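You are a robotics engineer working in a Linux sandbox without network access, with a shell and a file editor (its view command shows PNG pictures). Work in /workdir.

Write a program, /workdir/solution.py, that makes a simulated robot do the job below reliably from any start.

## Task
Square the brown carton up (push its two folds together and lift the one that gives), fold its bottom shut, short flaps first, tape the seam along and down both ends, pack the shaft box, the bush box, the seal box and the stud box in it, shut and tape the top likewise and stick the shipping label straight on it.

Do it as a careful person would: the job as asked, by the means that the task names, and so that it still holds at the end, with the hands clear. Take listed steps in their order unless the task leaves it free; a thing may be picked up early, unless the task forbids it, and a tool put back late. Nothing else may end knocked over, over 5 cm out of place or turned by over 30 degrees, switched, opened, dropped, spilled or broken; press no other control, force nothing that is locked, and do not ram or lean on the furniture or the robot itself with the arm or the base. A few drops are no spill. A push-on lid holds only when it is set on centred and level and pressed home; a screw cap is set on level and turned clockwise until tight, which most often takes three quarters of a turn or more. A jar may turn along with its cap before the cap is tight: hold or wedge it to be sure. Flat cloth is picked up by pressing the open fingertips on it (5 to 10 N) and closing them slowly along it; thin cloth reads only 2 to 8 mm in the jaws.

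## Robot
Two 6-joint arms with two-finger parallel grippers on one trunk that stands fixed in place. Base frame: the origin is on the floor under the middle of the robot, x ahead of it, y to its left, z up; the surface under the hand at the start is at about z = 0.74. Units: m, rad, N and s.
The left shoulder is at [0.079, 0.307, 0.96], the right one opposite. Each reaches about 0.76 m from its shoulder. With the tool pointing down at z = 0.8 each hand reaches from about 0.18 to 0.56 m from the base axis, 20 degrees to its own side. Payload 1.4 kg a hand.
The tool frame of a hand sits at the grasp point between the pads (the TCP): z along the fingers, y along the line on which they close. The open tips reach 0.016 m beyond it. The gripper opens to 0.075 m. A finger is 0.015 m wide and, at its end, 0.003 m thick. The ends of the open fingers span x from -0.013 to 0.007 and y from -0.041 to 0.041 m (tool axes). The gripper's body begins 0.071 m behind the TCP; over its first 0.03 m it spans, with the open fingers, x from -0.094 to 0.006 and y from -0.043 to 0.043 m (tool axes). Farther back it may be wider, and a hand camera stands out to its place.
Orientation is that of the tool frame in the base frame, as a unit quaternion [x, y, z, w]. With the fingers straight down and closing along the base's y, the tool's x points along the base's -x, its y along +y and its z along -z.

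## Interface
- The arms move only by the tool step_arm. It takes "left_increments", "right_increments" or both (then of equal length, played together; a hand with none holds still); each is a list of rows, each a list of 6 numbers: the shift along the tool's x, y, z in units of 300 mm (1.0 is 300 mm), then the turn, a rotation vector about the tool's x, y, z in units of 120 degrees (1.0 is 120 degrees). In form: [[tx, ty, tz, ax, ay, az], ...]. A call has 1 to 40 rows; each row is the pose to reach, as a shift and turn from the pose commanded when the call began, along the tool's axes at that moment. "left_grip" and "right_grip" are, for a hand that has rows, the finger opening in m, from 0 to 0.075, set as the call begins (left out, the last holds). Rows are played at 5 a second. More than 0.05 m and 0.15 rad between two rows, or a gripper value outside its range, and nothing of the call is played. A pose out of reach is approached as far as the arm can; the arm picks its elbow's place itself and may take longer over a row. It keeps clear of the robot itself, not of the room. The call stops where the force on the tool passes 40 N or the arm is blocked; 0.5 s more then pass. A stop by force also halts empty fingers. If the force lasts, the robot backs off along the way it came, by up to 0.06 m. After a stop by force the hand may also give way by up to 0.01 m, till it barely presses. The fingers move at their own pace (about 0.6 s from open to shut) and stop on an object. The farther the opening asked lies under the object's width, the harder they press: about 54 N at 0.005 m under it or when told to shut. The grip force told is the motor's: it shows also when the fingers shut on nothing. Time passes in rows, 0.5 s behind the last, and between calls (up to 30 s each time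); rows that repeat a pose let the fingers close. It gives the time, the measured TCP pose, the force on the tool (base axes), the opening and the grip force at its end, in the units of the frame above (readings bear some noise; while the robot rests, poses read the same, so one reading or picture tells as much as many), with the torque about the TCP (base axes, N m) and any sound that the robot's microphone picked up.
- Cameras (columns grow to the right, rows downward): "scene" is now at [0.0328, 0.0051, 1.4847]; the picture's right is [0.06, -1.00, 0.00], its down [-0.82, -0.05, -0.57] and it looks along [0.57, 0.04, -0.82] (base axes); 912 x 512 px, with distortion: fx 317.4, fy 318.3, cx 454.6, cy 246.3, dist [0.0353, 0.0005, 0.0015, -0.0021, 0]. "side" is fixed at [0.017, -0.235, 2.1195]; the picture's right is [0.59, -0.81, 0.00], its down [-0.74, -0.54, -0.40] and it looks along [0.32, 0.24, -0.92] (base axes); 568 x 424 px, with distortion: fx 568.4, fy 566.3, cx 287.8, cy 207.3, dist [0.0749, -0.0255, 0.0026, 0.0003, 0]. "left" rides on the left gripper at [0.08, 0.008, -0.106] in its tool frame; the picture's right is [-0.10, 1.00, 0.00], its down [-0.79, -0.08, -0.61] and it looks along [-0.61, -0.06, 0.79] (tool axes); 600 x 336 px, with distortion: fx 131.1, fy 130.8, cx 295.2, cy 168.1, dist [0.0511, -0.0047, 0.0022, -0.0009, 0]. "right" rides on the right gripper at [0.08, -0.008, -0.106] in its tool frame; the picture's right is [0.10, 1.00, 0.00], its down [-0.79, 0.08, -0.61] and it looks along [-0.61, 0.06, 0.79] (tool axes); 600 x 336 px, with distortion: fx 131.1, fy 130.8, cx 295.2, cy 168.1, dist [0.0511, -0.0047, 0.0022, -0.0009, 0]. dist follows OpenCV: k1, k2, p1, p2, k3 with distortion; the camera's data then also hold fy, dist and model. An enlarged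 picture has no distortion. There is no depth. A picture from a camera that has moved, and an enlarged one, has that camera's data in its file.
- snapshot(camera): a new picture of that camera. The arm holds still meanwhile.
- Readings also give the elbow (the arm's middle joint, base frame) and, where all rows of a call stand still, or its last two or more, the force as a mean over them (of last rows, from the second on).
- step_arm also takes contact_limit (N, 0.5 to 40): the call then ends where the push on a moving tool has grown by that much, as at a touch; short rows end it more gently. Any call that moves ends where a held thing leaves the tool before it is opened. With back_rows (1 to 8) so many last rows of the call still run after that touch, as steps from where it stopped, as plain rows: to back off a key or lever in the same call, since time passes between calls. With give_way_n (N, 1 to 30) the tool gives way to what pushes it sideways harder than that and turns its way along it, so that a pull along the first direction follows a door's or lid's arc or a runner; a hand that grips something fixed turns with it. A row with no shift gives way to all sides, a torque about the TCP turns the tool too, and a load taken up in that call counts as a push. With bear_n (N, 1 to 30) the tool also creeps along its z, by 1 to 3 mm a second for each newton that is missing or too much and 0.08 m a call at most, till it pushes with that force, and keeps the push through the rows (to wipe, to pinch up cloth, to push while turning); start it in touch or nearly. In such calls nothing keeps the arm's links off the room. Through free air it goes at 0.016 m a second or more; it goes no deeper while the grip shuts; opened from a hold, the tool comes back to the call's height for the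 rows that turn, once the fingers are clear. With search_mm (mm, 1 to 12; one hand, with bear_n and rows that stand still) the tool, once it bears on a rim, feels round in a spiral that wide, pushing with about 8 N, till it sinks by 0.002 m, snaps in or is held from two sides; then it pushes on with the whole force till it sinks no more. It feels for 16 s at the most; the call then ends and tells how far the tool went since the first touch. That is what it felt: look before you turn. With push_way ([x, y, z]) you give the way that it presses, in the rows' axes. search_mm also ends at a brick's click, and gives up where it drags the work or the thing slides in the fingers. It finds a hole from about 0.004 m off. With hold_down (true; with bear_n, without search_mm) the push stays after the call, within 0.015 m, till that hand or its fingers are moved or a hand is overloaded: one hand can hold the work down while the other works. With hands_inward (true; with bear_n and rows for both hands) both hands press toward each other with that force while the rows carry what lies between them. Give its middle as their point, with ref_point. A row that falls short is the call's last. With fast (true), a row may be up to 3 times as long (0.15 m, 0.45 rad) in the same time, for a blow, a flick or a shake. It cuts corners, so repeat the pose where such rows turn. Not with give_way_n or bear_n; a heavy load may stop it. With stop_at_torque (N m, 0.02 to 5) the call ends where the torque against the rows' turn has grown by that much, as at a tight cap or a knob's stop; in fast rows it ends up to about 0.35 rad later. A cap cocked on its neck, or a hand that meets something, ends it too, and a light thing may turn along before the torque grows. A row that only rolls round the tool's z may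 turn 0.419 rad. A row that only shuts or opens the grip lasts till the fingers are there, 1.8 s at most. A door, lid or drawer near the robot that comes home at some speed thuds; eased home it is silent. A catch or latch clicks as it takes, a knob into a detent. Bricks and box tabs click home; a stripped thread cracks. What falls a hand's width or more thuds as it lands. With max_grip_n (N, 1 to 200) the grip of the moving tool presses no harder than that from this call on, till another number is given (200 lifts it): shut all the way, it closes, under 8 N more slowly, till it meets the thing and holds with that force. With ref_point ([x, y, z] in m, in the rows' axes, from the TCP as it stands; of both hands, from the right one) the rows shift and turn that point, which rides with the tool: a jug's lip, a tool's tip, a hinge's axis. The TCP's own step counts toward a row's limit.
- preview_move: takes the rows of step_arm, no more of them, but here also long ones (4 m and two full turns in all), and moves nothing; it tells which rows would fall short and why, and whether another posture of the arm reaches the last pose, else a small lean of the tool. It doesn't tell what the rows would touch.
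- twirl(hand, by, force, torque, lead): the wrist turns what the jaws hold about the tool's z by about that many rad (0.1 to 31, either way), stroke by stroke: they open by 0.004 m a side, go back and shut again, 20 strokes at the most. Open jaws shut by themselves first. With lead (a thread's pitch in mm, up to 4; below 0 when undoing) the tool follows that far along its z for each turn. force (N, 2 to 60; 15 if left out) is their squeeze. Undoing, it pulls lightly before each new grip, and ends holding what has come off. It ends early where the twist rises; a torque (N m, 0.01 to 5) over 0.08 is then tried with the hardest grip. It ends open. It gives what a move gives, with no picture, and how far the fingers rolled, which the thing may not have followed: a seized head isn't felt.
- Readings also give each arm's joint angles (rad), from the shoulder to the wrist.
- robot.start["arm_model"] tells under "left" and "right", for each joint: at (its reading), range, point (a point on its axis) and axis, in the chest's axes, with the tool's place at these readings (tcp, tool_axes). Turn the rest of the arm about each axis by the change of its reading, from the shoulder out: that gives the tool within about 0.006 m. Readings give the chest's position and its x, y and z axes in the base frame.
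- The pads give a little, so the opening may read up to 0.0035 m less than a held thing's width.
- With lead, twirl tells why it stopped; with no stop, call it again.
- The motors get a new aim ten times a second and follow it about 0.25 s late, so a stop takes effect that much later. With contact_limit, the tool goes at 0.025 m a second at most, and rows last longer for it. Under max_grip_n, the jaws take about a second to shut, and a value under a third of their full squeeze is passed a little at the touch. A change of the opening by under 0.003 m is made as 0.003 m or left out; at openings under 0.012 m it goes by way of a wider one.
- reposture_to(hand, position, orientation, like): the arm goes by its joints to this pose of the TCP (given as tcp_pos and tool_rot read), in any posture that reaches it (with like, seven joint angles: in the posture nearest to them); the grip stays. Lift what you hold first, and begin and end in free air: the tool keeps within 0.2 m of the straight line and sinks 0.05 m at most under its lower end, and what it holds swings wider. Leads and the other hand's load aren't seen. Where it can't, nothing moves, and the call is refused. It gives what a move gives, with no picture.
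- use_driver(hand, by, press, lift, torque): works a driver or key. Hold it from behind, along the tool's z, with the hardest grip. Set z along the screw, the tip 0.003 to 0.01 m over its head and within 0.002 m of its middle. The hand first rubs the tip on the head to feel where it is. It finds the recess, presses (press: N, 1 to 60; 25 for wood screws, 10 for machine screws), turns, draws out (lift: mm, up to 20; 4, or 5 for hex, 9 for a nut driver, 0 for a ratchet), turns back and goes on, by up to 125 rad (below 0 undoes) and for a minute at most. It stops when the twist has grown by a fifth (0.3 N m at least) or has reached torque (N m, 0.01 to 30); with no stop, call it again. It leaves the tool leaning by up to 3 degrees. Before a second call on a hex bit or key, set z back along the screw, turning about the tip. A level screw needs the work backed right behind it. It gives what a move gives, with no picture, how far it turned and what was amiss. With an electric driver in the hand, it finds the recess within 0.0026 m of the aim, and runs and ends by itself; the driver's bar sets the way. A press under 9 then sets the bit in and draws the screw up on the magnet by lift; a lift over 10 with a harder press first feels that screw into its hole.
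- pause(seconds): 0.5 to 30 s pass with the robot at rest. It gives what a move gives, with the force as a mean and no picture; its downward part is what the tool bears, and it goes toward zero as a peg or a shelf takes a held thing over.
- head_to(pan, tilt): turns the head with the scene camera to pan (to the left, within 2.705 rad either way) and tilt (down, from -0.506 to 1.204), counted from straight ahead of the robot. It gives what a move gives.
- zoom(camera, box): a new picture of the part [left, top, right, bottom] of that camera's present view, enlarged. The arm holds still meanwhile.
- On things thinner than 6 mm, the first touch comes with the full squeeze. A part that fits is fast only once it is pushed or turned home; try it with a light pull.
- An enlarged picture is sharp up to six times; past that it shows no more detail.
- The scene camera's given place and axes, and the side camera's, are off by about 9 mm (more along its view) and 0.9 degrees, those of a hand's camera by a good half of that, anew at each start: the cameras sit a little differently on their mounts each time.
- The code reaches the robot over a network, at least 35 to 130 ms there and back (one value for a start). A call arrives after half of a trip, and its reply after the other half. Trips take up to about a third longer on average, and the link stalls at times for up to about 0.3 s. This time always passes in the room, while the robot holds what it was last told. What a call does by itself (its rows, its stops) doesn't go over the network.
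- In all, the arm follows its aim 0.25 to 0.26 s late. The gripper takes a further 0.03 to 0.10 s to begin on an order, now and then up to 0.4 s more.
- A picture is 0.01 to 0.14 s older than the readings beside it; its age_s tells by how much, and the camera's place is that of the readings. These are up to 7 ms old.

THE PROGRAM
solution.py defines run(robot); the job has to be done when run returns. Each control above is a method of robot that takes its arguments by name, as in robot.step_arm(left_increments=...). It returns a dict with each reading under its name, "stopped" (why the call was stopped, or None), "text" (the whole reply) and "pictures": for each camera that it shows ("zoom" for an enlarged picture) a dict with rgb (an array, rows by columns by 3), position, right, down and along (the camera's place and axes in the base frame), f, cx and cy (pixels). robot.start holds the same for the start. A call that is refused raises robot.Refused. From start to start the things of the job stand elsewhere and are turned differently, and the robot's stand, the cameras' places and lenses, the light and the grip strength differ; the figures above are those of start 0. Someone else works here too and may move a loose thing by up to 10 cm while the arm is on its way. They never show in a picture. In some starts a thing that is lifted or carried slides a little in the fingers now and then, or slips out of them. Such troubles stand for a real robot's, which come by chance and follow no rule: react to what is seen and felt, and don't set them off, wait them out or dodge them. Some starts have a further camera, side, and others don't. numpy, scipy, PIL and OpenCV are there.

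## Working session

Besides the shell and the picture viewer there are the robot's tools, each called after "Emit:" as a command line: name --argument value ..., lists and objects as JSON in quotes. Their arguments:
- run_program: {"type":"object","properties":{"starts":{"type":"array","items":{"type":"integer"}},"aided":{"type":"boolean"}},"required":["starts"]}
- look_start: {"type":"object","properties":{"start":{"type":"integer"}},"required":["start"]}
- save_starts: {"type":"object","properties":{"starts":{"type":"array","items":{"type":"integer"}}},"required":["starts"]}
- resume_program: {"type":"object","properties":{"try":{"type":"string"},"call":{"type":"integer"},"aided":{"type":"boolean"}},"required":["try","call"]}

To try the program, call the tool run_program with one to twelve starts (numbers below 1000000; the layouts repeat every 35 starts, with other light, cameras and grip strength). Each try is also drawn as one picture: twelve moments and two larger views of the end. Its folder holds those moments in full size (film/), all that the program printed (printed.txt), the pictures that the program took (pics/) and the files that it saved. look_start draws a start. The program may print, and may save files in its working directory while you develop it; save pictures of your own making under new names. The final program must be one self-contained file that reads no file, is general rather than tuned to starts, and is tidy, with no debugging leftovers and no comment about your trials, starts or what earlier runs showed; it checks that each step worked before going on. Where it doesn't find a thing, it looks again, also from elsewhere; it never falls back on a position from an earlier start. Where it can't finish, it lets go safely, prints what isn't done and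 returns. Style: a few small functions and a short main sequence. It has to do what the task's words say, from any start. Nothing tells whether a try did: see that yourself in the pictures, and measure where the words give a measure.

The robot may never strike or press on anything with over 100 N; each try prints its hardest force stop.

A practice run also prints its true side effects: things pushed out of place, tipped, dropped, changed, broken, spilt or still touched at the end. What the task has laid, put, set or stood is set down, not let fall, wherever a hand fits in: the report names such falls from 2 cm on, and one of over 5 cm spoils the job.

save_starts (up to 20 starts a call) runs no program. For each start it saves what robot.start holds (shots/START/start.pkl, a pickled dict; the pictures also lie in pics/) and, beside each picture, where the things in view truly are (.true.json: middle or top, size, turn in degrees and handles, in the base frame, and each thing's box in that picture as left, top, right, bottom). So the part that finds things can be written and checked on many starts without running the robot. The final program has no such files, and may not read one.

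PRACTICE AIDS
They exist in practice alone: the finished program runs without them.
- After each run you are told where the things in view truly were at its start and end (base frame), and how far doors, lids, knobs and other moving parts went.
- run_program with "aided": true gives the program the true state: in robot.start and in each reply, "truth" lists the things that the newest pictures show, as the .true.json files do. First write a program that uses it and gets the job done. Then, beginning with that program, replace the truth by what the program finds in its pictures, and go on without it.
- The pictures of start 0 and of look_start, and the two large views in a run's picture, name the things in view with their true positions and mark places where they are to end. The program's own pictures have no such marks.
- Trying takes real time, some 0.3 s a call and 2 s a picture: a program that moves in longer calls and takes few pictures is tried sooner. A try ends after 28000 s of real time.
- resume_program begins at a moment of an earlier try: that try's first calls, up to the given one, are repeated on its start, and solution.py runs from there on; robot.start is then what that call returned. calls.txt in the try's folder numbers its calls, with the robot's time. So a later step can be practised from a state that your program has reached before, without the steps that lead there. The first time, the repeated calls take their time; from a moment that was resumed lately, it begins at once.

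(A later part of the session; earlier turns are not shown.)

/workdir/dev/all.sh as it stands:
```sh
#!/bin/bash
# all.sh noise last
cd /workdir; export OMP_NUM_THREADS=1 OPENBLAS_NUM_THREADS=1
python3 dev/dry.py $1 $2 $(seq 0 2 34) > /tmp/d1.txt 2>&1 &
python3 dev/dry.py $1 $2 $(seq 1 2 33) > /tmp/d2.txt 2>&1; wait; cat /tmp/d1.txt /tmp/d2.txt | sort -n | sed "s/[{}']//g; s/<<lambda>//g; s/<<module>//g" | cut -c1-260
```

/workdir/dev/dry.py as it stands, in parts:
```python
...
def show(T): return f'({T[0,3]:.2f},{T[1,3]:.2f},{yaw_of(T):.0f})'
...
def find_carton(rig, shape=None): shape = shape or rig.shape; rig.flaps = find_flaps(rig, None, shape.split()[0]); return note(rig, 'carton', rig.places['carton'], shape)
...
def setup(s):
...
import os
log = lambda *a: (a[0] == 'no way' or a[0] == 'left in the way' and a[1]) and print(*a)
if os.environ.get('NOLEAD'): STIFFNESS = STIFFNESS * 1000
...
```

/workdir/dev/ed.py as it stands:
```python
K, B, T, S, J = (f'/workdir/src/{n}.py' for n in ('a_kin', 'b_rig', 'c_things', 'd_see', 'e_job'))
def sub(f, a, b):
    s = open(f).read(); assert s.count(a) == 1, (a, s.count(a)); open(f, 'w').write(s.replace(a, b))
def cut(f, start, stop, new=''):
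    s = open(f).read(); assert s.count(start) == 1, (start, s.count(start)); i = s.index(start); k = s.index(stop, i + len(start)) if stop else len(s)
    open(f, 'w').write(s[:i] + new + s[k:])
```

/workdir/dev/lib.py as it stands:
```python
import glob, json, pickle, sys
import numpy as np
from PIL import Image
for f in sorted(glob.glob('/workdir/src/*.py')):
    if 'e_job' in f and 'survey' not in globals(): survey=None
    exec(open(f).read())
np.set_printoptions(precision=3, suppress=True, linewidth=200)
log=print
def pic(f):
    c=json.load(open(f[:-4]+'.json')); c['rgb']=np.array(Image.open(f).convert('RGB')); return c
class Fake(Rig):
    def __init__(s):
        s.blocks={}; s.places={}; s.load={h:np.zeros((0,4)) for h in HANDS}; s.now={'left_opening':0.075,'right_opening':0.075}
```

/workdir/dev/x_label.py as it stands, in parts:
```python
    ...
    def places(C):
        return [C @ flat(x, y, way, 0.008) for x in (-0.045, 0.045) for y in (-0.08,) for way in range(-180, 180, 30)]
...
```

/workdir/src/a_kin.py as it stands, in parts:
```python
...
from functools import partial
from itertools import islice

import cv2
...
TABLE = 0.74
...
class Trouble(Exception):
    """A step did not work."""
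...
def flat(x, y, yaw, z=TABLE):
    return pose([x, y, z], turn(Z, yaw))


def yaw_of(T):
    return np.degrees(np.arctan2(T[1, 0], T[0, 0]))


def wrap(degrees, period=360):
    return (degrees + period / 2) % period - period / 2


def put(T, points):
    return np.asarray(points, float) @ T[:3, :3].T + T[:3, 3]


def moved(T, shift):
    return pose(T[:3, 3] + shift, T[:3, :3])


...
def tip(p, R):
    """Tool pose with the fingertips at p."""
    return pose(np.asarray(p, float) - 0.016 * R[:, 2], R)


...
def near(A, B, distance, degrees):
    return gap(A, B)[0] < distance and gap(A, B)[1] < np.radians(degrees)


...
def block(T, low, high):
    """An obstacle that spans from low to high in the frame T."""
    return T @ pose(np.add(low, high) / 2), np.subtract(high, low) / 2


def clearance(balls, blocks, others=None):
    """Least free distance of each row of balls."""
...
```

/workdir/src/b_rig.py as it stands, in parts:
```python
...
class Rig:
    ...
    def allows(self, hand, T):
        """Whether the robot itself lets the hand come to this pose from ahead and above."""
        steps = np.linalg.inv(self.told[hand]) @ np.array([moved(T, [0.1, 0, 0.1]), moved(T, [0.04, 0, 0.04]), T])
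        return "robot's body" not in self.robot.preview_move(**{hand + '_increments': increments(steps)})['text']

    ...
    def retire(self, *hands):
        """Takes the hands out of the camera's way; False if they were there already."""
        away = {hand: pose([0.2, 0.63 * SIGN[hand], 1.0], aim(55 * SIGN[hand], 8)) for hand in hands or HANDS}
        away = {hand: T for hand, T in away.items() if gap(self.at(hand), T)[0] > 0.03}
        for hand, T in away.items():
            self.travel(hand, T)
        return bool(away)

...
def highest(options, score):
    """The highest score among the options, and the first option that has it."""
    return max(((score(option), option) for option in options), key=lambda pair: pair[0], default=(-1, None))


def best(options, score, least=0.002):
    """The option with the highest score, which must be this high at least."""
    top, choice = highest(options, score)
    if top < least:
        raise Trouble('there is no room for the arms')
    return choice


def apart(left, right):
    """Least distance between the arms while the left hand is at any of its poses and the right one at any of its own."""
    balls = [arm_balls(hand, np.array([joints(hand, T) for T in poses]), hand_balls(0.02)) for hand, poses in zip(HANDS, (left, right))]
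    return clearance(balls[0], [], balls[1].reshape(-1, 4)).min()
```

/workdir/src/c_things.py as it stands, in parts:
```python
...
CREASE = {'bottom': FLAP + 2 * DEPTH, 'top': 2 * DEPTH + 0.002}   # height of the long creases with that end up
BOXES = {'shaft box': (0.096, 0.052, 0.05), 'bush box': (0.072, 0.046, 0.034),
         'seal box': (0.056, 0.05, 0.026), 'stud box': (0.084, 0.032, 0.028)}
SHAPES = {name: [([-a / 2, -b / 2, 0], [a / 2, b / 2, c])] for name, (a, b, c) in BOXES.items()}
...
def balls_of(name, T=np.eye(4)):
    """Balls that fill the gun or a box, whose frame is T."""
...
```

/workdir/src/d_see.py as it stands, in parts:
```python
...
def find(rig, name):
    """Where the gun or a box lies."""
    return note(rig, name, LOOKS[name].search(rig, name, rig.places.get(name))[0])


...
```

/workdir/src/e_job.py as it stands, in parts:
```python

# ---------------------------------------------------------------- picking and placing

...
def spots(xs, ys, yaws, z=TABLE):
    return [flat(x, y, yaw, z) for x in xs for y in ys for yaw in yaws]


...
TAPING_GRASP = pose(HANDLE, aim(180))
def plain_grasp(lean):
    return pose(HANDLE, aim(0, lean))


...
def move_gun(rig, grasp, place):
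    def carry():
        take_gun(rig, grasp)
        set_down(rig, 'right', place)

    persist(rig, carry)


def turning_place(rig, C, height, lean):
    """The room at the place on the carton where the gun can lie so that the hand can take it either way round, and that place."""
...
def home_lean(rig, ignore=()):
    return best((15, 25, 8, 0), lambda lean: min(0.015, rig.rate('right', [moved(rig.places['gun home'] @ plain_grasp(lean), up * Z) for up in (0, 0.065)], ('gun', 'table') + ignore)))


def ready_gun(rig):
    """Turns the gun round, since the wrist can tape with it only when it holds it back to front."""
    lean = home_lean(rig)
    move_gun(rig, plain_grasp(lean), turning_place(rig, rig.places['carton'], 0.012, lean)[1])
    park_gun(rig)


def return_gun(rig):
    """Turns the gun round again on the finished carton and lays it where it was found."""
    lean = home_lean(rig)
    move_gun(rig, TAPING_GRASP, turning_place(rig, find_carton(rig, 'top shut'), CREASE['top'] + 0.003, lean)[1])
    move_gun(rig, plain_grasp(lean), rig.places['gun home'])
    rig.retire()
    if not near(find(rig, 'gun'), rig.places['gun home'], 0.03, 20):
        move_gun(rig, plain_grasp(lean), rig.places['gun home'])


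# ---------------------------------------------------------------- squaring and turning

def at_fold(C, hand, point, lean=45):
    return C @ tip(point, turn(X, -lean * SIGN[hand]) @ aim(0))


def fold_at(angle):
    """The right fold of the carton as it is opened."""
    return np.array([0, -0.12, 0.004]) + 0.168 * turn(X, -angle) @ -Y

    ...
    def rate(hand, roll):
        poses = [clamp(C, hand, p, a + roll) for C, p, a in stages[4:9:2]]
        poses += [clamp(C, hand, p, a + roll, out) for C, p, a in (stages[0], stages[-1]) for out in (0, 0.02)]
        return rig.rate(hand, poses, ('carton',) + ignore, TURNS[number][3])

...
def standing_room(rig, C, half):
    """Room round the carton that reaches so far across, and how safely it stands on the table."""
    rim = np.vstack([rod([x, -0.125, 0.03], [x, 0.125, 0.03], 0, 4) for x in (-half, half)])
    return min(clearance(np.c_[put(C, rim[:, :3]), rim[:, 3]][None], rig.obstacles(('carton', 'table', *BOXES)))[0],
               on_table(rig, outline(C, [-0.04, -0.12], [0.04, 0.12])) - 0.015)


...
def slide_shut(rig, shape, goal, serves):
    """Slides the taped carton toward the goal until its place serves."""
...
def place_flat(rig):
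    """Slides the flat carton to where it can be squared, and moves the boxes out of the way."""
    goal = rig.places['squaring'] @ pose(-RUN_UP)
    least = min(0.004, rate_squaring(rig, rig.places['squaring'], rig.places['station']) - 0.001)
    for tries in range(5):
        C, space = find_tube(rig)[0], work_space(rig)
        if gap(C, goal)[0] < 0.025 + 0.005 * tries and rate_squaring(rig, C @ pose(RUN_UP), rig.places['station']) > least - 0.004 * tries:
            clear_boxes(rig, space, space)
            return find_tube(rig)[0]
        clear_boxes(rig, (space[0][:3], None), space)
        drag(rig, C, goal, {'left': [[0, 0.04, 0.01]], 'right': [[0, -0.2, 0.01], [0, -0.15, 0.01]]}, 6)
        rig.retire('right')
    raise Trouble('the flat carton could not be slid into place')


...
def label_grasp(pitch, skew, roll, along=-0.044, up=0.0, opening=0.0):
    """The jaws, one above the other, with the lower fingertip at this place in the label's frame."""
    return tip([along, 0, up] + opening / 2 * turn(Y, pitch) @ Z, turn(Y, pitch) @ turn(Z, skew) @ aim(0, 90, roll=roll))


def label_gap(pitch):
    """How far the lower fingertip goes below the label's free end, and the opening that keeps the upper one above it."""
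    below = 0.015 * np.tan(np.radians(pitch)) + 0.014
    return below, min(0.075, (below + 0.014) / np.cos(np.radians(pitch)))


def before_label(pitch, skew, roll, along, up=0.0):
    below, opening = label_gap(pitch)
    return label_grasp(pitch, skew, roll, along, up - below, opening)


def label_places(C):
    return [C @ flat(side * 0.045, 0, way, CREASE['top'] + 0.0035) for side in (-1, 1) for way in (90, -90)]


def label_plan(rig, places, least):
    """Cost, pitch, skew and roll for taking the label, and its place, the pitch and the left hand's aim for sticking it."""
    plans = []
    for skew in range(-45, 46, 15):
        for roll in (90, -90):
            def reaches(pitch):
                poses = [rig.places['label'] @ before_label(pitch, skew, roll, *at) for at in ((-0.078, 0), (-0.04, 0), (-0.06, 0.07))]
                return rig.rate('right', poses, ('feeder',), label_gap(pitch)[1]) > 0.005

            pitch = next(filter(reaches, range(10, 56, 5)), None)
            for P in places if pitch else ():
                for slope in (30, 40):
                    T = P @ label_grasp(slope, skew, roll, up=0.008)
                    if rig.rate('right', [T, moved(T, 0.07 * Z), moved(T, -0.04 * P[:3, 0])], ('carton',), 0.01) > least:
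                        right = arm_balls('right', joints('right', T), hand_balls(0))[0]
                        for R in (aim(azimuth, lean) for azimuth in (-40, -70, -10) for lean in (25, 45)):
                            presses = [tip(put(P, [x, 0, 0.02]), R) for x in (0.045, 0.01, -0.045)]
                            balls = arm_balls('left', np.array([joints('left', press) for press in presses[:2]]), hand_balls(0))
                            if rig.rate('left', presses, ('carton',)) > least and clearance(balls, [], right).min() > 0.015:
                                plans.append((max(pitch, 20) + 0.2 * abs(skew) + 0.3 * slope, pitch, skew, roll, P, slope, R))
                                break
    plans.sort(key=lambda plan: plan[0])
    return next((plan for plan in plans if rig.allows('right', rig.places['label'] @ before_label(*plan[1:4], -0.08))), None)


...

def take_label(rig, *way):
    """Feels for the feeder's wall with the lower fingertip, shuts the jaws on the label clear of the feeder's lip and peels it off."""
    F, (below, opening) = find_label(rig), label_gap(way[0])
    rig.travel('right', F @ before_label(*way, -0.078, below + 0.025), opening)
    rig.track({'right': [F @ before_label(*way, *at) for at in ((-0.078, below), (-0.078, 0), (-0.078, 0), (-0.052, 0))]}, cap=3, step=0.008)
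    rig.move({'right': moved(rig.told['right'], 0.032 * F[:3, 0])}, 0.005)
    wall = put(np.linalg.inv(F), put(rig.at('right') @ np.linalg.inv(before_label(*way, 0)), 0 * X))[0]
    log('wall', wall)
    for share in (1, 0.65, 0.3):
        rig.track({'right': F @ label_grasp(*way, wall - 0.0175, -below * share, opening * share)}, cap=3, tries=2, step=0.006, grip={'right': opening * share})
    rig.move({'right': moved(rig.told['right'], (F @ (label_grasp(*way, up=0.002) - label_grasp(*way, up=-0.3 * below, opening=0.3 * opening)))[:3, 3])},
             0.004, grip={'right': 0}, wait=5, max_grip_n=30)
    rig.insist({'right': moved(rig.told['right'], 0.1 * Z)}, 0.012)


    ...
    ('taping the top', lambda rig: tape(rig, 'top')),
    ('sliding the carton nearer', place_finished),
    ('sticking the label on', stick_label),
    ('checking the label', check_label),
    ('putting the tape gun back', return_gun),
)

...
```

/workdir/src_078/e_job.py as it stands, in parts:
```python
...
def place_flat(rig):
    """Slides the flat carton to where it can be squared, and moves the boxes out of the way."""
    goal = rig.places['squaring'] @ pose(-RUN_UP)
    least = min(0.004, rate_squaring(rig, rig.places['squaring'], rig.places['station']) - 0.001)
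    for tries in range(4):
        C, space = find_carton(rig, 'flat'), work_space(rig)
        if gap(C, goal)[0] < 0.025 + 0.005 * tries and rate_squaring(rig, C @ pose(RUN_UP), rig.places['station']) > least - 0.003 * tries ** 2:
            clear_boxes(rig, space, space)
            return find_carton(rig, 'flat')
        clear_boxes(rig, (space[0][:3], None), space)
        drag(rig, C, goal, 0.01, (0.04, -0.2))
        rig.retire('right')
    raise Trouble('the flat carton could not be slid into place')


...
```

```bash
cd /workdir; cat > /tmp/t5.py <<'E'
import sys
exec(open('/workdir/dev/dry.py').read().split("if __name__")[0])
NOISE=0
for s in map(int,sys.argv[1:]):
    RNG=np.random.default_rng(s); rig=setup(s); ready_gun(rig)
    for b in BOXES: del rig.blocks[b]
    del rig.blocks['carton']
    def ways():
        out=[]
        for skew in range(-45,46,15):
            for roll in (90,-90):
                def reaches(pitch):
                    poses = [rig.places['label'] @ before_label(pitch, skew, roll, *at) for at in ((-0.078, 0), (-0.04, 0), (-0.06, 0.07))]
                    return rig.rate('right', poses, ('feeder',), label_gap(pitch)[1]) > 0.005
                p=next(filter(reaches, range(10, 66, 5)), None)
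                if p: out.append((p,skew,roll))
        return out
    print(s,'home',show(rig.places['gun home']),'park',show(rig.places['gun']),'label',show(rig.places['label']),'edge',round(rig.table[0][0,3]-0.35,2))
    print('   with gun',ways()); del rig.blocks['gun']; print('   no gun  ',ways())
E
python3 /tmp/t5.py $(seq 0 34) 2>&1 | sed 's/, /,/g' | cut -c1-200
```

```text
0 home (0.50,-0.16,14) park (0.37,-0.51,135) label (0.44,-0.34,-29) edge 0.27
   with gun [(20,-45,-90),(10,-30,-90),(10,-15,-90),(35,0,90),(25,0,-90),(45,15,90),(30,15,-90),(40,30,-90),(45,45,-90)]
   no gun   [(20,-45,-90),(10,-30,-90),(10,-15,-90),(35,0,90),(25,0,-90),(45,15,90),(30,15,-90),(45,30,90),(40,30,-90),(45,45,90),(45,45,-90)]
1 home (0.53,-0.33,7) park (0.40,-0.57,90) label (0.54,-0.52,14) edge 0.32
   with gun []
   no gun   [(25,-45,90),(25,-45,-90),(15,-30,90),(25,-30,-90),(10,-15,90),(15,-15,-90),(10,0,90),(10,0,-90),(10,15,90)]
2 home (0.48,-0.30,2) park (0.58,-0.51,-90) label (0.41,-0.46,0) edge 0.28
   with gun [(40,-45,90),(40,-45,-90),(40,-30,90),(40,-30,-90),(35,-15,90),(40,-15,-90),(20,0,90),(55,0,-90),(30,15,90),(10,30,90),(20,45,90)]
   no gun   [(40,-45,90),(40,-45,-90),(40,-30,90),(40,-30,-90),(35,-15,90),(40,-15,-90),(20,0,90),(55,0,-90),(30,15,90),(10,30,90),(20,45,90)]
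3 home (0.47,-0.23,4) park (0.34,-0.60,105) label (0.48,-0.45,-7) edge 0.28
   with gun [(30,-45,90),(20,-45,-90),(30,-30,90),(25,-30,-90),(45,-15,90),(30,-15,-90),(40,0,-90),(55,15,-90)]
   no gun   [(30,-45,90),(20,-45,-90),(30,-30,90),(25,-30,-90),(30,-15,90),(30,-15,-90),(30,0,90),(30,0,-90),(15,15,90),(30,15,-90),(10,30,90),(10,45,90)]
4 home (0.44,-0.28,6) park (0.34,-0.63,150) label (0.49,-0.48,24) edge 0.22
   with gun [(30,-45,90),(35,-45,-90),(20,-30,90),(20,-15,90),(20,0,90),(25,15,90)]
   no gun   [(30,-45,90),(35,-45,-90),(15,-30,90),(10,-15,90),(10,0,90),(10,15,90)]
5 home (0.56,-0.25,4) park (0.55,-0.48,-105) label (0.39,-0.43,27) edge 0.27
   with gun [(50,-45,90),(30,-30,90),(40,-15,90),(10,0,90),(15,15,90),(40,30,90)]
   no gun   [(50,-45,90),(30,-30,90),(40,-15,90),(10,0,90),(15,15,90),(40,30,90)]
6 home (0.46,-0.20,8) park (0.40,-0.51,-165) label (0.30,-0.39,22) edge 0.22
   with gun [(50,15,90)]
   no gun   [(50,15,90),(25,30,90),(50,45,90)]
7 home (0.48,-0.35,2) park (0.58,-0.51,-90) label (0.41,-0.51,0) edge 0.27
   with gun [(40,-45,90),(40,-45,-90),(35,-30,90),(40,-30,-90),(25,-15,90),(40,-15,-90),(15,0,90),(10,15,90),(10,30,90)]
   no gun   [(40,-45,90),(40,-45,-90),(35,-30,90),(40,-30,-90),(25,-15,90),(40,-15,-90),(15,0,90),(10,15,90),(10,30,90)]
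8 home (0.48,-0.20,2) park (0.43,-0.51,180) label (0.41,-0.36,0) edge 0.27
   with gun [(40,-45,90),(30,-45,-90),(45,-30,90),(35,-30,-90),(45,-15,90),(45,-15,-90),(40,0,90),(45,0,-90),(35,15,90),(45,15,-90)]
   no gun   [(40,-45,90),(30,-45,-90),(45,-30,90),(35,-30,-90),(45,-15,90),(45,-15,-90),(40,0,90),(45,0,-90),(35,15,90),(45,15,-90),(35,30,90),(30,45,90)]
9 home (0.43,-0.30,2) park (0.40,-0.63,-165) label (0.36,-0.46,0) edge 0.23
   with gun [(55,-45,90),(50,-45,-90),(50,-30,90),(50,-30,-90),(35,-15,90),(50,-15,-90),(45,0,90),(45,15,90),(35,30,90)]
   no gun   [(55,-45,90),(50,-45,-90),(50,-30,90),(50,-30,-90),(35,-15,90),(50,-15,-90),(45,0,90),(45,15,90),(10,30,90),(30,45,90)]
10 home (0.53,-0.25,2) park (0.37,-0.63,75) label (0.47,-0.41,0) edge 0.32
   with gun [(35,-45,90),(25,-45,-90),(35,-30,90),(30,-30,-90),(30,-15,90),(35,-15,-90),(30,0,90),(30,0,-90),(25,15,90),(30,15,-90),(55,30,90)]
   no gun   [(35,-45,90),(25,-45,-90),(35,-30,90),(30,-30,-90),(30,-15,90),(35,-15,-90),(30,0,90),(30,0,-90),(15,15,90),(30,15,-90),(10,30,90),(10,45,90)]
11 home (0.49,-0.28,5) park (0.37,-0.63,180) label (0.34,-0.47,15) edge 0.22
   with gun [(65,-45,90),(55,-30,90),(60,-15,90),(60,0,90),(45,15,90)]
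   no gun   [(65,-45,90),(55,-30,90),(60,-15,90),(60,0,90),(15,15,90),(30,30,90)]
12 home (0.47,-0.17,-9) park (0.37,-0.57,75) label (0.26,-0.37,-34) edge 0.19
   with gun [(50,-45,-90),(65,-30,-90)]
   no gun   [(50,-45,-90),(65,-30,-90)]
13 home (0.59,-0.17,-4) park (0.37,-0.51,75) label (0.56,-0.36,23) edge 0.32
   with gun [(60,30,90)]
   no gun   [(30,-45,90),(25,-45,-90),(25,-30,90),(25,-30,-90),(15,-15,90),(25,-15,-90),(10,0,90),(15,0,-90),(10,15,90),(10,15,-90),(10,30,90)]
14 home (0.44,-0.16,-6) park (0.40,-0.51,-165) label (0.30,-0.37,9) edge 0.22
   with gun [(65,15,90)]
   no gun   [(65,15,90),(45,30,90),(45,45,90)]
15 home (0.43,-0.15,2) park (0.40,-0.57,180) label (0.36,-0.31,0) edge 0.24
   with gun [(45,-45,-90),(50,-30,90),(50,-30,-90),(55,-15,90),(50,-15,-90),(55,0,90),(55,0,-90),(50,15,90),(55,15,-90),(45,30,90),(55,30,-90),(45,45,90)]
   no gun   [(45,-45,-90),(50,-30,90),(50,-30,-90),(55,-15,90),(50,-15,-90),(55,0,90),(55,0,-90),(50,15,90),(55,15,-90),(45,30,90),(55,30,-90),(45,45,90)]
16 home (0.35,-0.37,7) park (0.31,-0.63,135) label (0.42,-0.54,-7) edge 0.21
   with gun [(40,-45,90),(35,-45,-90),(35,-30,90),(35,-30,-90),(40,-15,90),(35,-15,-90)]
   no gun   [(40,-45,90),(35,-45,-90),(35,-30,90),(35,-30,-90),(25,-15,90),(35,-15,-90),(15,0,90),(10,15,90),(10,30,90),(30,45,90)]
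17 home (0.54,-0.29,0) park (0.37,-0.60,105) label (0.49,-0.46,19) edge 0.3
   with gun []
   no gun   [(35,-45,90),(35,-45,-90),(25,-30,90),(30,-30,-90),(15,-15,90),(10,0,90),(10,15,90),(20,30,90)]
18 home (0.38,-0.25,2) park (0.37,-0.57,180) label (0.32,-0.41,0) edge 0.19
   with gun [(60,-45,-90),(65,-30,90),(65,-15,90),(65,-15,-90),(60,0,90),(65,0,-90),(50,15,90)]
   no gun   [(60,-45,-90),(65,-30,90),(65,-15,90),(65,-15,-90),(60,0,90),(65,0,-90),(50,15,90),(45,30,90),(20,45,90)]
19 home (0.41,-0.27,-10) park (0.40,-0.60,180) label (0.49,-0.45,0) edge 0.22
   with gun [(30,-45,90),(25,-45,-90),(30,-30,90),(30,-30,-90),(30,-15,90),(30,-15,-90),(20,0,90),(30,0,-90),(30,15,90),(25,15,-90)]
   no gun   [(30,-45,90),(25,-45,-90),(30,-30,90),(30,-30,-90),(30,-15,90),(30,-15,-90),(20,0,90),(30,0,-90),(10,15,90),(25,15,-90),(10,30,90),(10,45,90)]
20 home (0.48,-0.24,-3) park (0.40,-0.57,165) label (0.43,-0.42,2) edge 0.26
   with gun [(40,-45,90),(35,-45,-90),(40,-30,90),(35,-30,-90),(35,-15,90),(40,-15,-90),(30,0,90),(35,0,-90)]
   no gun   [(40,-45,90),(35,-45,-90),(40,-30,90),(35,-30,-90),(35,-15,90),(40,-15,-90),(30,0,90),(35,0,-90),(20,15,90),(20,30,90),(10,45,90)]
21 home (0.61,-0.28,0) park (0.43,-0.51,105) label (0.56,-0.45,33) edge 0.37
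   with gun []
   no gun   [(20,-45,90),(30,-45,-90),(10,-30,90),(20,-30,-90),(10,-15,90),(10,-15,-90),(10,0,90),(10,15,90)]
22 home (0.43,-0.30,2) park (0.40,-0.60,180) label (0.36,-0.46,0) edge 0.23
   with gun [(55,-45,90),(50,-45,-90),(50,-30,90),(50,-30,-90),(35,-15,90),(50,-15,-90),(45,0,90),(45,15,90)]
   no gun   [(55,-45,90),(50,-45,-90),(50,-30,90),(50,-30,-90),(35,-15,90),(50,-15,-90),(45,0,90),(45,15,90),(10,30,90),(30,45,90)]
23 home (0.58,-0.15,-3) park (0.40,-0.51,135) label (0.50,-0.32,-12) edge 0.32
   with gun [(10,-45,-90),(20,-30,90),(10,-30,-90),(25,-15,90),(20,-15,-90),(30,0,90),(25,0,-90),(30,15,90),(30,15,-90),(30,30,-90),(35,45,-90)]
   no gun   [(10,-45,-90),(20,-30,90),(10,-30,-90),(25,-15,90),(20,-15,-90),(30,0,90),(25,0,-90),(30,15,90),(30,15,-90),(25,30,90),(30,30,-90),(20,45,90),(30,45,-90)]
24 home (0.38,-0.25,2) park (0.37,-0.57,180) label (0.32,-0.41,0) edge 0.19
   with gun [(60,-45,-90),(65,-30,90),(65,-15,90),(65,-15,-90),(60,0,90),(65,0,-90),(50,15,90)]
   no gun   [(60,-45,-90),(65,-30,90),(65,-15,90),(65,-15,-90),(60,0,90),(65,0,-90),(50,15,90),(45,30,90),(20,45,90)]
25 home (0.44,-0.25,19) park (0.34,-0.63,165) label (0.34,-0.49,-12) edge 0.19
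   with gun [(55,-45,90),(45,-45,-90),(55,-30,90),(50,-30,-90),(45,-15,90),(50,-15,-90),(45,0,90),(50,0,-90),(45,15,90)]
   no gun   [(55,-45,90),(45,-45,-90),(55,-30,90),(50,-30,-90),(45,-15,90),(50,-15,-90),(45,0,90),(50,0,-90),(45,15,90),(40,30,90),(15,45,90)]
26 home (0.55,-0.22,2) park (0.37,-0.63,75) label (0.58,-0.40,-8) edge 0.32
   with gun [(15,-45,90),(10,-45,-90),(20,-30,90),(15,-30,-90),(20,-15,90),(20,-15,-90),(20,0,90),(20,0,-90),(25,15,90),(20,15,-90),(15,30,-90),(35,45,-90)]
   no gun   [(15,-45,90),(10,-45,-90),(20,-30,90),(15,-30,-90),(20,-15,90),(20,-15,-90),(20,0,90),(20,0,-90),(15,15,90),(20,15,-90),(10,30,90),(15,30,-90),(10,45,90),(10,45,-90)]
27 home (0.50,-0.19,-4) park (0.37,-0.54,150) label (0.45,-0.39,-31) edge 0.26
   with gun [(10,-45,-90),(10,-30,-90),(10,-15,-90),(35,0,90),(25,0,-90),(35,15,90),(30,15,-90),(40,30,-90),(40,45,-90)]
   no gun   [(10,-45,-90),(10,-30,-90),(10,-15,-90),(35,0,90),(25,0,-90),(35,15,90),(30,15,-90),(40,30,90),(40,30,-90),(40,45,90),(40,45,-90)]
28 home (0.43,-0.20,2) park (0.37,-0.51,180) label (0.36,-0.36,0) edge 0.21
   with gun [(50,-45,90),(45,-45,-90),(55,-30,90),(50,-30,-90),(55,-15,90),(55,-15,-90),(45,0,90),(55,0,-90),(45,15,90),(50,15,-90)]
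   no gun   [(50,-45,90),(45,-45,-90),(55,-30,90),(50,-30,-90),(55,-15,90),(55,-15,-90),(45,0,90),(55,0,-90),(45,15,90),(50,15,-90),(45,30,90),(45,45,90)]
29 home (0.45,-0.27,5) park (0.55,-0.54,-105) label (0.40,-0.51,32) edge 0.28
   with gun [(25,-45,90),(10,-30,90),(10,-15,90),(15,0,90),(40,15,90)]
   no gun   [(25,-45,90),(10,-30,90),(10,-15,90),(15,0,90),(40,15,90)]
30 home (0.52,-0.17,-11) park (0.40,-0.54,135) label (0.46,-0.39,-4) edge 0.3
   with gun [(30,-45,90),(20,-45,-90),(35,-30,90),(30,-30,-90),(45,-15,90),(30,-15,-90),(35,0,-90),(50,15,-90)]
   no gun   [(30,-45,90),(20,-45,-90),(35,-30,90),(30,-30,-90),(35,-15,90),(30,-15,-90),(30,0,90),(35,0,-90),(25,15,90),(30,15,-90),(10,30,90),(10,45,90)]
31 home (0.48,-0.27,5) park (0.43,-0.60,-150) label (0.30,-0.46,-28) edge 0.23
   with gun [(45,-45,-90),(45,-30,-90),(55,-15,-90),(65,0,90),(60,0,-90),(55,15,90),(65,15,-90),(45,30,90),(45,45,90)]
   no gun   [(45,-45,-90),(45,-30,-90),(55,-15,-90),(65,0,90),(60,0,-90),(55,15,90),(65,15,-90),(45,30,90),(45,45,90)]
32 home (0.38,-0.20,2) park (0.37,-0.51,180) label (0.32,-0.36,0) edge 0.21
   with gun [(60,-45,-90),(65,-15,90),(65,-15,-90),(65,0,90),(65,0,-90),(60,15,90)]
   no gun   [(60,-45,-90),(65,-15,90),(65,-15,-90),(65,0,90),(65,0,-90),(60,15,90),(55,30,90),(45,45,90)]
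33 home (0.44,-0.31,7) park (0.28,-0.63,75) label (0.45,-0.54,-4) edge 0.21
   with gun []
   no gun   [(35,-45,90),(30,-45,-90),(30,-30,90),(30,-30,-90),(20,-15,90),(30,-15,-90),(10,0,90),(25,0,-90),(10,15,90),(10,15,-90),(10,30,90)]
34 home (0.39,-0.15,0) park (0.43,-0.48,180) label (0.47,-0.33,28) edge 0.22
   with gun [(40,-45,90),(40,-45,-90),(30,-30,90),(40,-30,-90),(25,-15,90),(35,-15,-90),(30,0,90)]
   no gun   [(40,-45,90),(40,-45,-90),(30,-30,90),(40,-30,-90),(25,-15,90),(35,-15,-90),(10,0,90),(10,15,90),(10,30,90)]
```

```bash
cd /workdir; cat > /tmp/t4.py <<'E'
import sys
exec(open('/workdir/dev/dry.py').read().split("if __name__")[0])
NOISE=0
for s in map(int,sys.argv[1:]):
    RNG=np.random.default_rng(s); rig=setup(s); ready_gun(rig)
    for b in BOXES: del rig.blocks[b]
    del rig.blocks['carton']; del rig.blocks['gun']
    lean=home_lean(rig); print(s,'gun',show(rig.places['gun home']),'lean',lean,'label',show(rig.places['label']),'edge',round(rig.table[0][0,3]-0.35,2), 'leaflet', round(rig.blocks['leaflet'][0][0][0,3]-0.09,2))
    for yaw in (0,25,40,55,70,90,110):
        out=[]
        for C in spots((0.41,0.44,0.48),(0.05,0.13),[yaw]):
            ap=clearance(balls_of('gun', rig.places['gun home'])[None], [block(C, *SHAPES['top shut'][0])])[0]-0.02
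            p=label_plan(rig,label_places(C),0.008)
            out.append(f"{1000*min(ap,standing_room(rig,C,0.1)):.0f}/{1000*turning_place(rig,C,CREASE['top']+0.003,lean)[0]:.0f}/{p and p[1:4]}".replace(' ',''))
        print('  ',yaw,*out)
E
python3 /tmp/t4.py 14 32 6 12 18
```

```text
14 gun (0.44,-0.16,-6) lean 15 label (0.30,-0.37,9) edge 0.22 leaflet 0.67
   0 5/31/None 85/8/(45,30,90) 5/28/None 85/1/None 5/21/None 85/-77/None
   25 18/29/None 84/5/None 5/25/None 78/-59/None -12/17/None 53/-77/None
   40 4/27/None 63/-52/None -14/21/None 63/-77/None -23/11/None 40/-77/None
   55 -8/23/None 50/-77/None -15/17/None 65/-77/None 1/7/None 37/-77/None
   70 3/23/None 45/-77/None 13/19/None 75/-77/None 27/10/None 45/-77/None
   90 40/25/(45,30,90) 51/-66/None 40/21/(45,30,90) 81/-77/(45,45,90) 40/13/(45,30,90) 71/-77/(45,30,90)
   110 45/26/(45,30,90) 45/-61/(45,30,90) 44/21/(45,30,90) 75/-77/(45,30,90) 31/12/(45,30,90) 45/-77/(45,30,90)
32 gun (0.38,-0.20,2) lean 8 label (0.32,-0.36,0) edge 0.21 leaflet 0.65
   0 40/31/None 120/9/(55,30,90) 40/27/None 119/-51/None 40/20/None 80/-77/None
   25 24/29/None 96/4/None 14/24/None 76/-77/None 23/14/None 37/-77/None
   40 12/26/None 79/-56/None 21/20/None 63/-77/None 24/6/None 24/-77/None
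   55 31/22/None 66/-77/None 44/16/None 60/-77/None 21/3/None 21/-77/None
   70 60/23/None 61/-77/None 68/18/None 68/-77/None 29/7/None 29/-77/None
   90 67/25/(45,45,90) 67/-64/None 75/20/(45,45,90) 94/-77/(45,45,90) 55/10/(45,45,90) 55/-77/(45,45,90)
   110 61/25/(45,45,90) 61/-61/(45,45,90) 55/20/(45,45,90) 68/-77/(45,45,90) 29/9/(45,45,90) 29/-77/(45,45,90)
6 gun (0.46,-0.20,8) lean 15 label (0.30,-0.39,22) edge 0.22 leaflet 0.66
   0 35/31/(50,15,90) 115/8/(25,30,90) 35/28/(50,15,90) 115/1/(50,15,90) 35/21/(50,15,90) 84/-77/(50,15,90)
   25 53/29/None 88/5/None 40/25/None 80/-59/None 23/17/None 41/-77/None
   40 39/27/None 67/-52/None 24/21/None 67/-77/None 7/11/None 28/-77/None
   55 25/23/None 54/-77/None 15/17/None 64/-77/None 22/7/None 25/-77/None
   70 33/23/None 49/-77/None 39/19/None 72/-77/None 33/10/None 33/-77/None
   90 55/25/(25,30,90) 55/-66/None 70/21/(25,30,90) 85/-77/(50,45,90) 59/13/(25,30,90) 59/-77/(25,30,90)
   110 49/26/(25,30,90) 49/-61/(25,30,90) 72/21/(25,30,90) 72/-77/(25,30,90) 33/12/(25,30,90) 33/-77/(25,30,90)
12 gun (0.47,-0.17,-9) lean 15 label (0.26,-0.37,-34) edge 0.19 leaflet 0.58
   0 18/31/(50,-45,-90) 74/8/(50,-45,-90) 14/28/None 44/1/(50,-45,-90) 5/21/(50,-45,-90) 5/-77/(50,-45,-90)
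   25 29/29/None 31/5/None 5/25/None 2/-59/None -3/17/None -37/-77/None
   40 18/27/None 18/-52/None -11/21/None -11/-77/None -35/11/None -41/-77/None
   55 12/23/None 15/-77/None -14/17/None -14/-77/None -42/7/None -42/-77/None
   70 17/23/None 23/-77/None -6/19/None -6/-77/None -40/10/None -40/-77/None
   90 49/25/None 49/-66/None 20/21/None 20/-77/None -19/13/None -19/-77/None
   110 23/26/(50,-45,-90) 23/-61/None -6/21/(50,-45,-90) -6/-77/None -15/12/(50,-45,-90) -40/-77/None
18 gun (0.38,-0.25,2) lean 8 label (0.32,-0.41,0) edge 0.19 leaflet 0.65
   0 90/31/(50,15,90) 138/9/(45,30,90) 90/27/(50,15,90) 115/-51/(50,15,90) 76/20/(50,15,90) 76/-77/(50,15,90)
   25 70/29/None 96/4/None 64/24/None 72/-77/None 33/14/None 33/-77/None
   40 62/26/None 84/-56/None 59/20/None 59/-77/None 20/6/None 20/-77/None
   55 78/22/None 81/-77/None 56/16/None 56/-77/None 17/3/None 17/-77/None
   70 81/23/None 81/-77/None 64/18/None 64/-77/None 25/7/None 25/-77/None
   90 87/25/(20,45,90) 87/-64/None 90/20/(20,45,90) 90/-77/(20,45,90) 51/10/(20,45,90) 51/-77/(20,45,90)
   110 81/25/(20,45,90) 81/-61/(20,45,90) 64/20/(20,45,90) 64/-77/(20,45,90) 25/9/(20,45,90) 25/-77/(20,45,90)
```

```bash
cd /workdir; cat > /tmp/e.py <<'E'
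exec(open('/workdir/dev/ed.py').read())
cut(J, 'def return_gun(rig):', '# ------------------------------------------------', '''def return_gun(rig):
    """Slides the finished carton to where the gun can be turned round on it, and lays the gun where it was found."""
    def room(C):
        beside = clearance(balls_of('gun', home)[None], [block(C, *SHAPES['top shut'][0])])[0]
        return min(0.014, standing_room(rig, C, 0.1), beside - 0.025, turning_place(rig, C, top, lean)[0])

    home, top, lean = rig.places['gun home'], CREASE['top'] + 0.003, home_lean(rig, ('carton',))
    if abs(wrap(yaw_of(rig.places['gun']) - 180)) < 110:
        C = slide_shut(rig, 'top shut', best(FINISHING, room), lambda C, tries: room(C) > 0.01 - 0.003 * tries)
        move_gun(rig, TAPING_GRASP, turning_place(rig, C, top, lean)[1])
    for _ in range(3):
        move_gun(rig, plain_grasp(lean), home)
        rig.retire()
        if near(find(rig, 'gun'), home, 0.03, 20):
            return
    raise Trouble('the tape gun does not lie where it was found')


''')
open('/tmp/x','w')
E
grep -n "range(-100, -20, 10)\|range(75, 300, 15)" src/e_job.py
```

```text
137:    places = [pose(put(C, [x, y, height]), turn(Z, yaw)) @ pose([-0.03, 0, 0]) for x in xs for y in ys for yaw in range(-100, -20, 10)]
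143:    places = spots(np.arange(0.25, 0.6, 0.03), np.arange(-0.63, -0.1, 0.03), range(75, 300, 15))
```

```bash
cd /workdir; cp -r src src_083; cat > /tmp/e.py <<'E'
exec(open('/workdir/dev/ed.py').read())
cut(J, 'def return_gun(rig):', '# ------------------------------------------------', '''FINISHING = [C for yaw in (25, 0, 90) for C in spots((0.44, 0.48, 0.41), (0.05, 0.09, 0.13), [yaw])]


def return_gun(rig):
    """Lays the gun where it was found; if need be, it is first turned round again on the finished carton."""
    def room(C):
        beside = clearance(balls_of('gun', home)[None], [block(C, *SHAPES['top shut'][0])])[0]
        return min(0.018, standing_room(rig, C, 0.1), beside - 0.025, turning_place(rig, C, top, lean)[0])

    home, top, lean = rig.places['gun home'], CREASE['top'] + 0.003, home_lean(rig, ('carton',))
    if rig.places['gun'][2, 3] < TABLE + 0.05 and not near(rig.places['gun'], home, 0.1, 45):
        C = slide_shut(rig, 'top shut', best(FINISHING, room), lambda C, tries: room(C) > 0.01 - 0.003 * tries)
        move_gun(rig, TAPING_GRASP, turning_place(rig, C, top, lean)[1])
    for _ in range(3):
        move_gun(rig, plain_grasp(lean), home)
        rig.retire()
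        if near(find(rig, 'gun'), home, 0.03, 20):
            return
    raise Trouble('the tape gun does not lie where it was found')


''')
cut(J, 'def label_plan(rig, places, least):', 'def take_label', '''def label_ways(rig):
    """The pitches, skews and rolls at which the right hand can take the label, the flattest first."""
    def reaches(way):
        poses = [F @ before_label(*way, *at) for at in ((-0.078, 0), (-0.04, 0), (-0.06, 0.07))]
        return rig.rate('right', poses, ('feeder', 'carton'), label_gap(way[0])[1]) > 0.005 and rig.allows('right', F @ before_label(*way, -0.08))

    F = rig.places['label']
    ways = (next(filter(reaches, ((pitch, skew, roll) for pitch in range(10, 61, 5))), None) for skew in range(-45, 46, 15) for roll in (90, -90))
    return sorted(filter(None, ways), key=awkwardness)


def awkwardness(way):
    return max(way[0], 20) + 0.2 * abs(way[1])


def sticking_aim(rig, P, T, least):
    """How the left hand can press on the label at its place P while the right one holds it with the pose T; None if it cannot."""
    if rig.rate('right', [T, moved(T, 0.07 * Z), moved(T, -0.04 * P[:3, 0])], ('carton',), 0.01) > least:
        for R in (aim(azimuth, lean) for azimuth in (-40, -70, -10) for lean in (25, 45)):
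            presses = [tip(put(P, [x, 0, 0.02]), R) for x in (0.045, 0.01, -0.045)]
            if rig.rate('left', presses, ('carton',)) > least and apart(presses[:2], [T]) > 0.008:
                return R
    return None


def label_plan(rig, C, ways, least):
    """The first of the ways that serves for this place of the carton, the label's place, the pitch for laying it and the left hand's aim."""
    for way in ways if standing_room(rig, C, 0.1) > least else ():
        for slope in (30, 40):
            for P in (C @ flat(side * 0.045, 0, yaw, CREASE['top'] + 0.0035) for side in (-1, 1) for yaw in (90, -90)):
                R = sticking_aim(rig, P, P @ label_grasp(slope, *way[1:], up=0.008), least)
                if R is not None:
                    return way, P, slope, R
    return None


def place_for_label(rig):
    """Slides the finished carton to where the label can be put on, and gives the plan for that."""
    def cost(C, least):
        plan = label_plan(rig, C, ways, least)
        return awkwardness(plan[0]) if plan else 200

    ways = label_ways(rig)
    ease, goal = highest(FINISHING, lambda C: -cost(C, 0.012))
    C = slide_shut(rig, 'top shut', goal, lambda C, tries: cost(C, 0.008 - 0.003 * tries) < min(199, 8 + 6 * tries - ease))
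    return next(filter(None, (label_plan(rig, C, ways, least) for least in (0.008, 0.002, -0.004))))


''')
cut(J, 'def label_places(C):', 'def label_ways')
sub(J, '''    find_carton(rig, 'top shut')
    places = label_places(rig.places['carton'])
    plan = label_plan(rig, places, 0.008) or label_plan(rig, places, -0.002)
    if not plan:
        raise Trouble('the label cannot be brought to the carton')
    _, pitch, skew, roll, P, slope, R = plan
    log('label plan', plan[0], pitch, skew, roll, P[:3, 3], yaw_of(P), slope)
''', '''    (pitch, skew, roll), P, slope, R = place_for_label(rig)
    log('label plan', pitch, skew, roll, P[:3, 3], yaw_of(P), slope)
    rig.retire()
''')
sub(J, '''    ('sliding the carton nearer', place_finished),
''', '''    ('putting the tape gun back', return_gun),
''')
sub(J, '''    ('checking the label', check_label),
    ('putting the tape gun back', return_gun),
''', '''    ('checking the label', check_label),
''')
sub(J, "> least - 0.004 * tries:", "> least - 0.003 * tries ** 2:")
sub(K, "from itertools import islice\n", "")
sub('/workdir/dev/dry.py', "or a[0] == 'left in the way' and a[1])", "or a[0] == 'left in the way' and a[1] or a[0] == 'label plan' and print(*a[:4], a[-1], end=' | '))")
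E
python3 /tmp/e.py; grep -n islice src/*.py; cat dev/lib.py; (timeout 575 dev/all.sh 1 20 > /tmp/all.txt 2>&1; cat /tmp/d1.txt /tmp/d2.txt | sed "s/[{}']//g; s/<<lambda>//g; s/<<module>//g" | cut -c1-300)
```

```text
import glob, json, pickle, sys
import numpy as np
from PIL import Image
for f in sorted(glob.glob('/workdir/src/*.py')):
    if 'e_job' in f and 'survey' not in globals(): survey=None
    exec(open(f).read())
np.set_printoptions(precision=3, suppress=True, linewidth=200)
log=print
def pic(f):
    c=json.load(open(f[:-4]+'.json')); c['rgb']=np.array(Image.open(f).convert('RGB')); return c
class Fake(Rig):
    def __init__(s):
        s.blocks={}; s.places={}; s.load={h:np.zeros((0,4)) for h in HANDS}; s.now={'left_opening':0.075,'right_opening':0.075}
label plan 20 -15 -90 30 | 0 t 1107 cpu 43 gun: 6, drag: 5, stud: 2, seal: 2, swin: 3, slid: 1, shaf: 1, bush: 1 (0.40,0.18,11) (0.42,0.12,15) (0.42,0.12,15) (0.45,-0.06,60)  arms 0.002 insist<leave
label plan 20 0 90 30 | 2 t 1085 cpu 41 gun: 6, bush: 2, seal: 2, drag: 3, slid: 1, stud: 2, swin: 2, shaf: 2 (0.42,0.15,11) (0.45,0.00,0) (0.45,0.00,0) (0.45,-0.06,60)  
label plan 10 0 90 40 | 4 t 1069 cpu 65 gun: 6, bush: 2, drag: 3, shaf: 2, stud: 2, seal: 2, swin: 2 (0.38,0.15,11) (0.45,0.00,0) (0.45,0.00,0) (0.42,-0.09,53)  
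label plan 25 30 90 30 | 6 t 1098 cpu 43 gun: 6, drag: 5, shaf: 2, slid: 2, swin: 2, bush: 2, seal: 1, stud: 1 (0.40,0.15,11) (0.48,0.03,4) (0.48,0.03,4) (0.42,-0.09,53)  l body -0.011 slide<slide_box
label plan 40 0 90 30 | 8 t 1087 cpu 48 gun: 6, drag: 5, stud: 2, seal: 2, swin: 2, shaf: 2, bush: 1 (0.38,0.18,17) (0.45,0.09,13) (0.45,0.08,8) (0.45,-0.06,60)  arms 0.002 insist<leave
10 t 651 cpu 31 gun: 3, drag: 5, stud: 1, swin: 2, slid: 1, shaf: 1, seal: 1 (0.42,0.15,11) (0.48,0.06,8) (0.45,0.04,0) (0.48,-0.03,67) FAIL 11 the bush box could not be taken @take_box<persist<pack l seal box -0.007 slide<slide_box
label plan 50 -45 -90 30 | 12 t 1093 cpu 37 gun: 6, seal: 2, drag: 4, shaf: 2, bush: 2, swin: 2, stud: 1 (0.38,0.15,11) (0.42,0.03,5) (0.42,0.03,5) (0.42,-0.09,53)  arms -0.005 insist<roll
label plan 45 30 90 30 | 14 t 1070 cpu 42 gun: 6, stud: 2, drag: 4, shaf: 2, bush: 2, swin: 2, seal: 1 (0.42,0.15,11) (0.48,0.03,4) (0.48,0.03,4) (0.42,-0.09,53)  
label plan 15 0 90 30 | 16 t 1066 cpu 36 gun: 6, drag: 3, bush: 2, seal: 2, slid: 1, shaf: 2, swin: 2, stud: 1 (0.40,0.03,5) (0.45,0.00,0) (0.45,0.00,0) (0.39,-0.09,45)  
label plan 20 45 90 30 | 18 t 1087 cpu 39 gun: 6, shaf: 2, drag: 4, bush: 2, seal: 2, slid: 1, stud: 2, swin: 2 (0.38,0.15,11) (0.48,0.03,4) (0.48,0.03,4) (0.42,-0.09,53)  l body -0.006 slide<slide_box
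label plan 30 0 90 30 | 20 t 1083 cpu 47 gun: 6, drag: 4, bush: 3, stud: 2, swin: 2, slid: 1, shaf: 1, seal: 1 (0.42,0.15,11) (0.45,0.03,4) (0.45,0.03,4) (0.45,-0.06,60)  
label plan 10 30 90 30 | 22 t 1059 cpu 53 gun: 6, shaf: 2, drag: 3, stud: 2, seal: 2, swin: 2, bush: 2 (0.40,0.15,11) (0.45,0.00,0) (0.45,0.00,0) (0.42,-0.09,53)  
label plan 10 -15 90 30 | 1 t 1086 cpu 42 gun: 6, drag: 3, stud: 2, seal: 2, slid: 1, bush: 2, swin: 2, shaf: 1 (0.42,0.06,11) (0.45,0.00,0) (0.45,0.00,0) (0.48,-0.03,67)  l shaft box -0.006 slide<slide_box
label plan 15 15 90 30 | 3 t 1079 cpu 43 gun: 6, drag: 3, stud: 2, seal: 2, swin: 2, slid: 2, shaf: 1, bush: 1 (0.42,0.15,11) (0.45,0.00,0) (0.45,0.00,0) (0.45,-0.06,60)  
label plan 10 0 90 30 | 5 t 1104 cpu 48 gun: 6, drag: 3, bush: 4, stud: 2, slid: 2, swin: 2, shaf: 1, seal: 2 (0.42,0.15,11) (0.48,0.06,8) (0.45,0.04,0) (0.45,-0.06,60)  
left in the way [(stud box, np.float64(-0.020417543007977587))]
left in the way [(stud box, np.float64(-0.020417543007977587))]
label plan 15 0 90 30 | 7 t 1092 cpu 49 gun: 6, bush: 2, drag: 3, slid: 3, swin: 2, seal: 2, shaf: 2, stud: 1 (0.46,0.12,5) (0.45,0.00,0) (0.45,0.00,0) (0.45,-0.06,60)  
label plan 10 30 90 30 | 9 t 1051 cpu 39 gun: 6, drag: 3, shaf: 2, stud: 2, slid: 1, swin: 2, bush: 1, seal: 1 (0.38,0.09,5) (0.45,0.00,0) (0.45,0.00,0) (0.42,-0.09,53)  
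label plan 15 15 90 30 | 11 t 1080 cpu 52 gun: 6, drag: 4, shaf: 2, stud: 2, swin: 2, slid: 2, bush: 1, seal: 1 (0.38,0.15,11) (0.45,0.00,0) (0.45,0.00,0) (0.42,-0.09,53)  l shaft box -0.005 turn_over<turn_taped; l shaft box -0.006 insist<turn_over
label plan 10 0 90 30 | 13 t 1189 cpu 49 gun: 6, drag: 8, seal: 2, swin: 2, bush: 3, slid: 2, shaf: 1, stud: 1 (0.42,0.15,11) (0.45,0.09,13) (0.45,0.08,8) (0.48,-0.03,67)  l bush box -0.002 insist<lift_fold; arms 0.002 insist<leave
label plan 55 0 90 30 | 15 t 1164 cpu 35 gun: 6, drag: 8, bush: 2, stud: 2, swin: 4, shaf: 1, seal: 1 (0.40,0.21,11) (0.45,0.15,15) (0.45,0.08,8) (0.42,-0.06,53)  
label plan 15 -15 90 30 | 17 t 1089 cpu 52 gun: 6, drag: 3, bush: 2, stud: 2, seal: 2, swin: 2, slid: 1, shaf: 1 (0.42,0.15,11) (0.45,0.00,0) (0.45,0.00,0) (0.48,-0.03,67)  
label plan 20 0 90 30 | 19 t 1080 cpu 56 gun: 6, seal: 2, drag: 5, stud: 2, swin: 2, shaf: 1, bush: 1 (0.40,0.15,11) (0.45,0.00,0) (0.45,0.00,0) (0.42,-0.09,53)  arms -0.005 insist<roll
label plan 10 0 90 30 | 21 t 1078 cpu 62 gun: 6, drag: 3, stud: 2, seal: 2, swin: 2, slid: 2, shaf: 1, bush: 1 (0.46,0.12,5) (0.45,0.03,4) (0.45,0.03,4) (0.51,-0.03,60)  
23 t 311 cpu 27 gun: 2, drag: 7, bush: 1, stud: 1, seal: 1 (0.42,0.21,-1) (0.45,0.15,15) (0.45,0.08,8) (0.48,-0.03,67) FAIL 4 the carton stands where it cannot be turned @turn_over<turn_bottom_up 
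```

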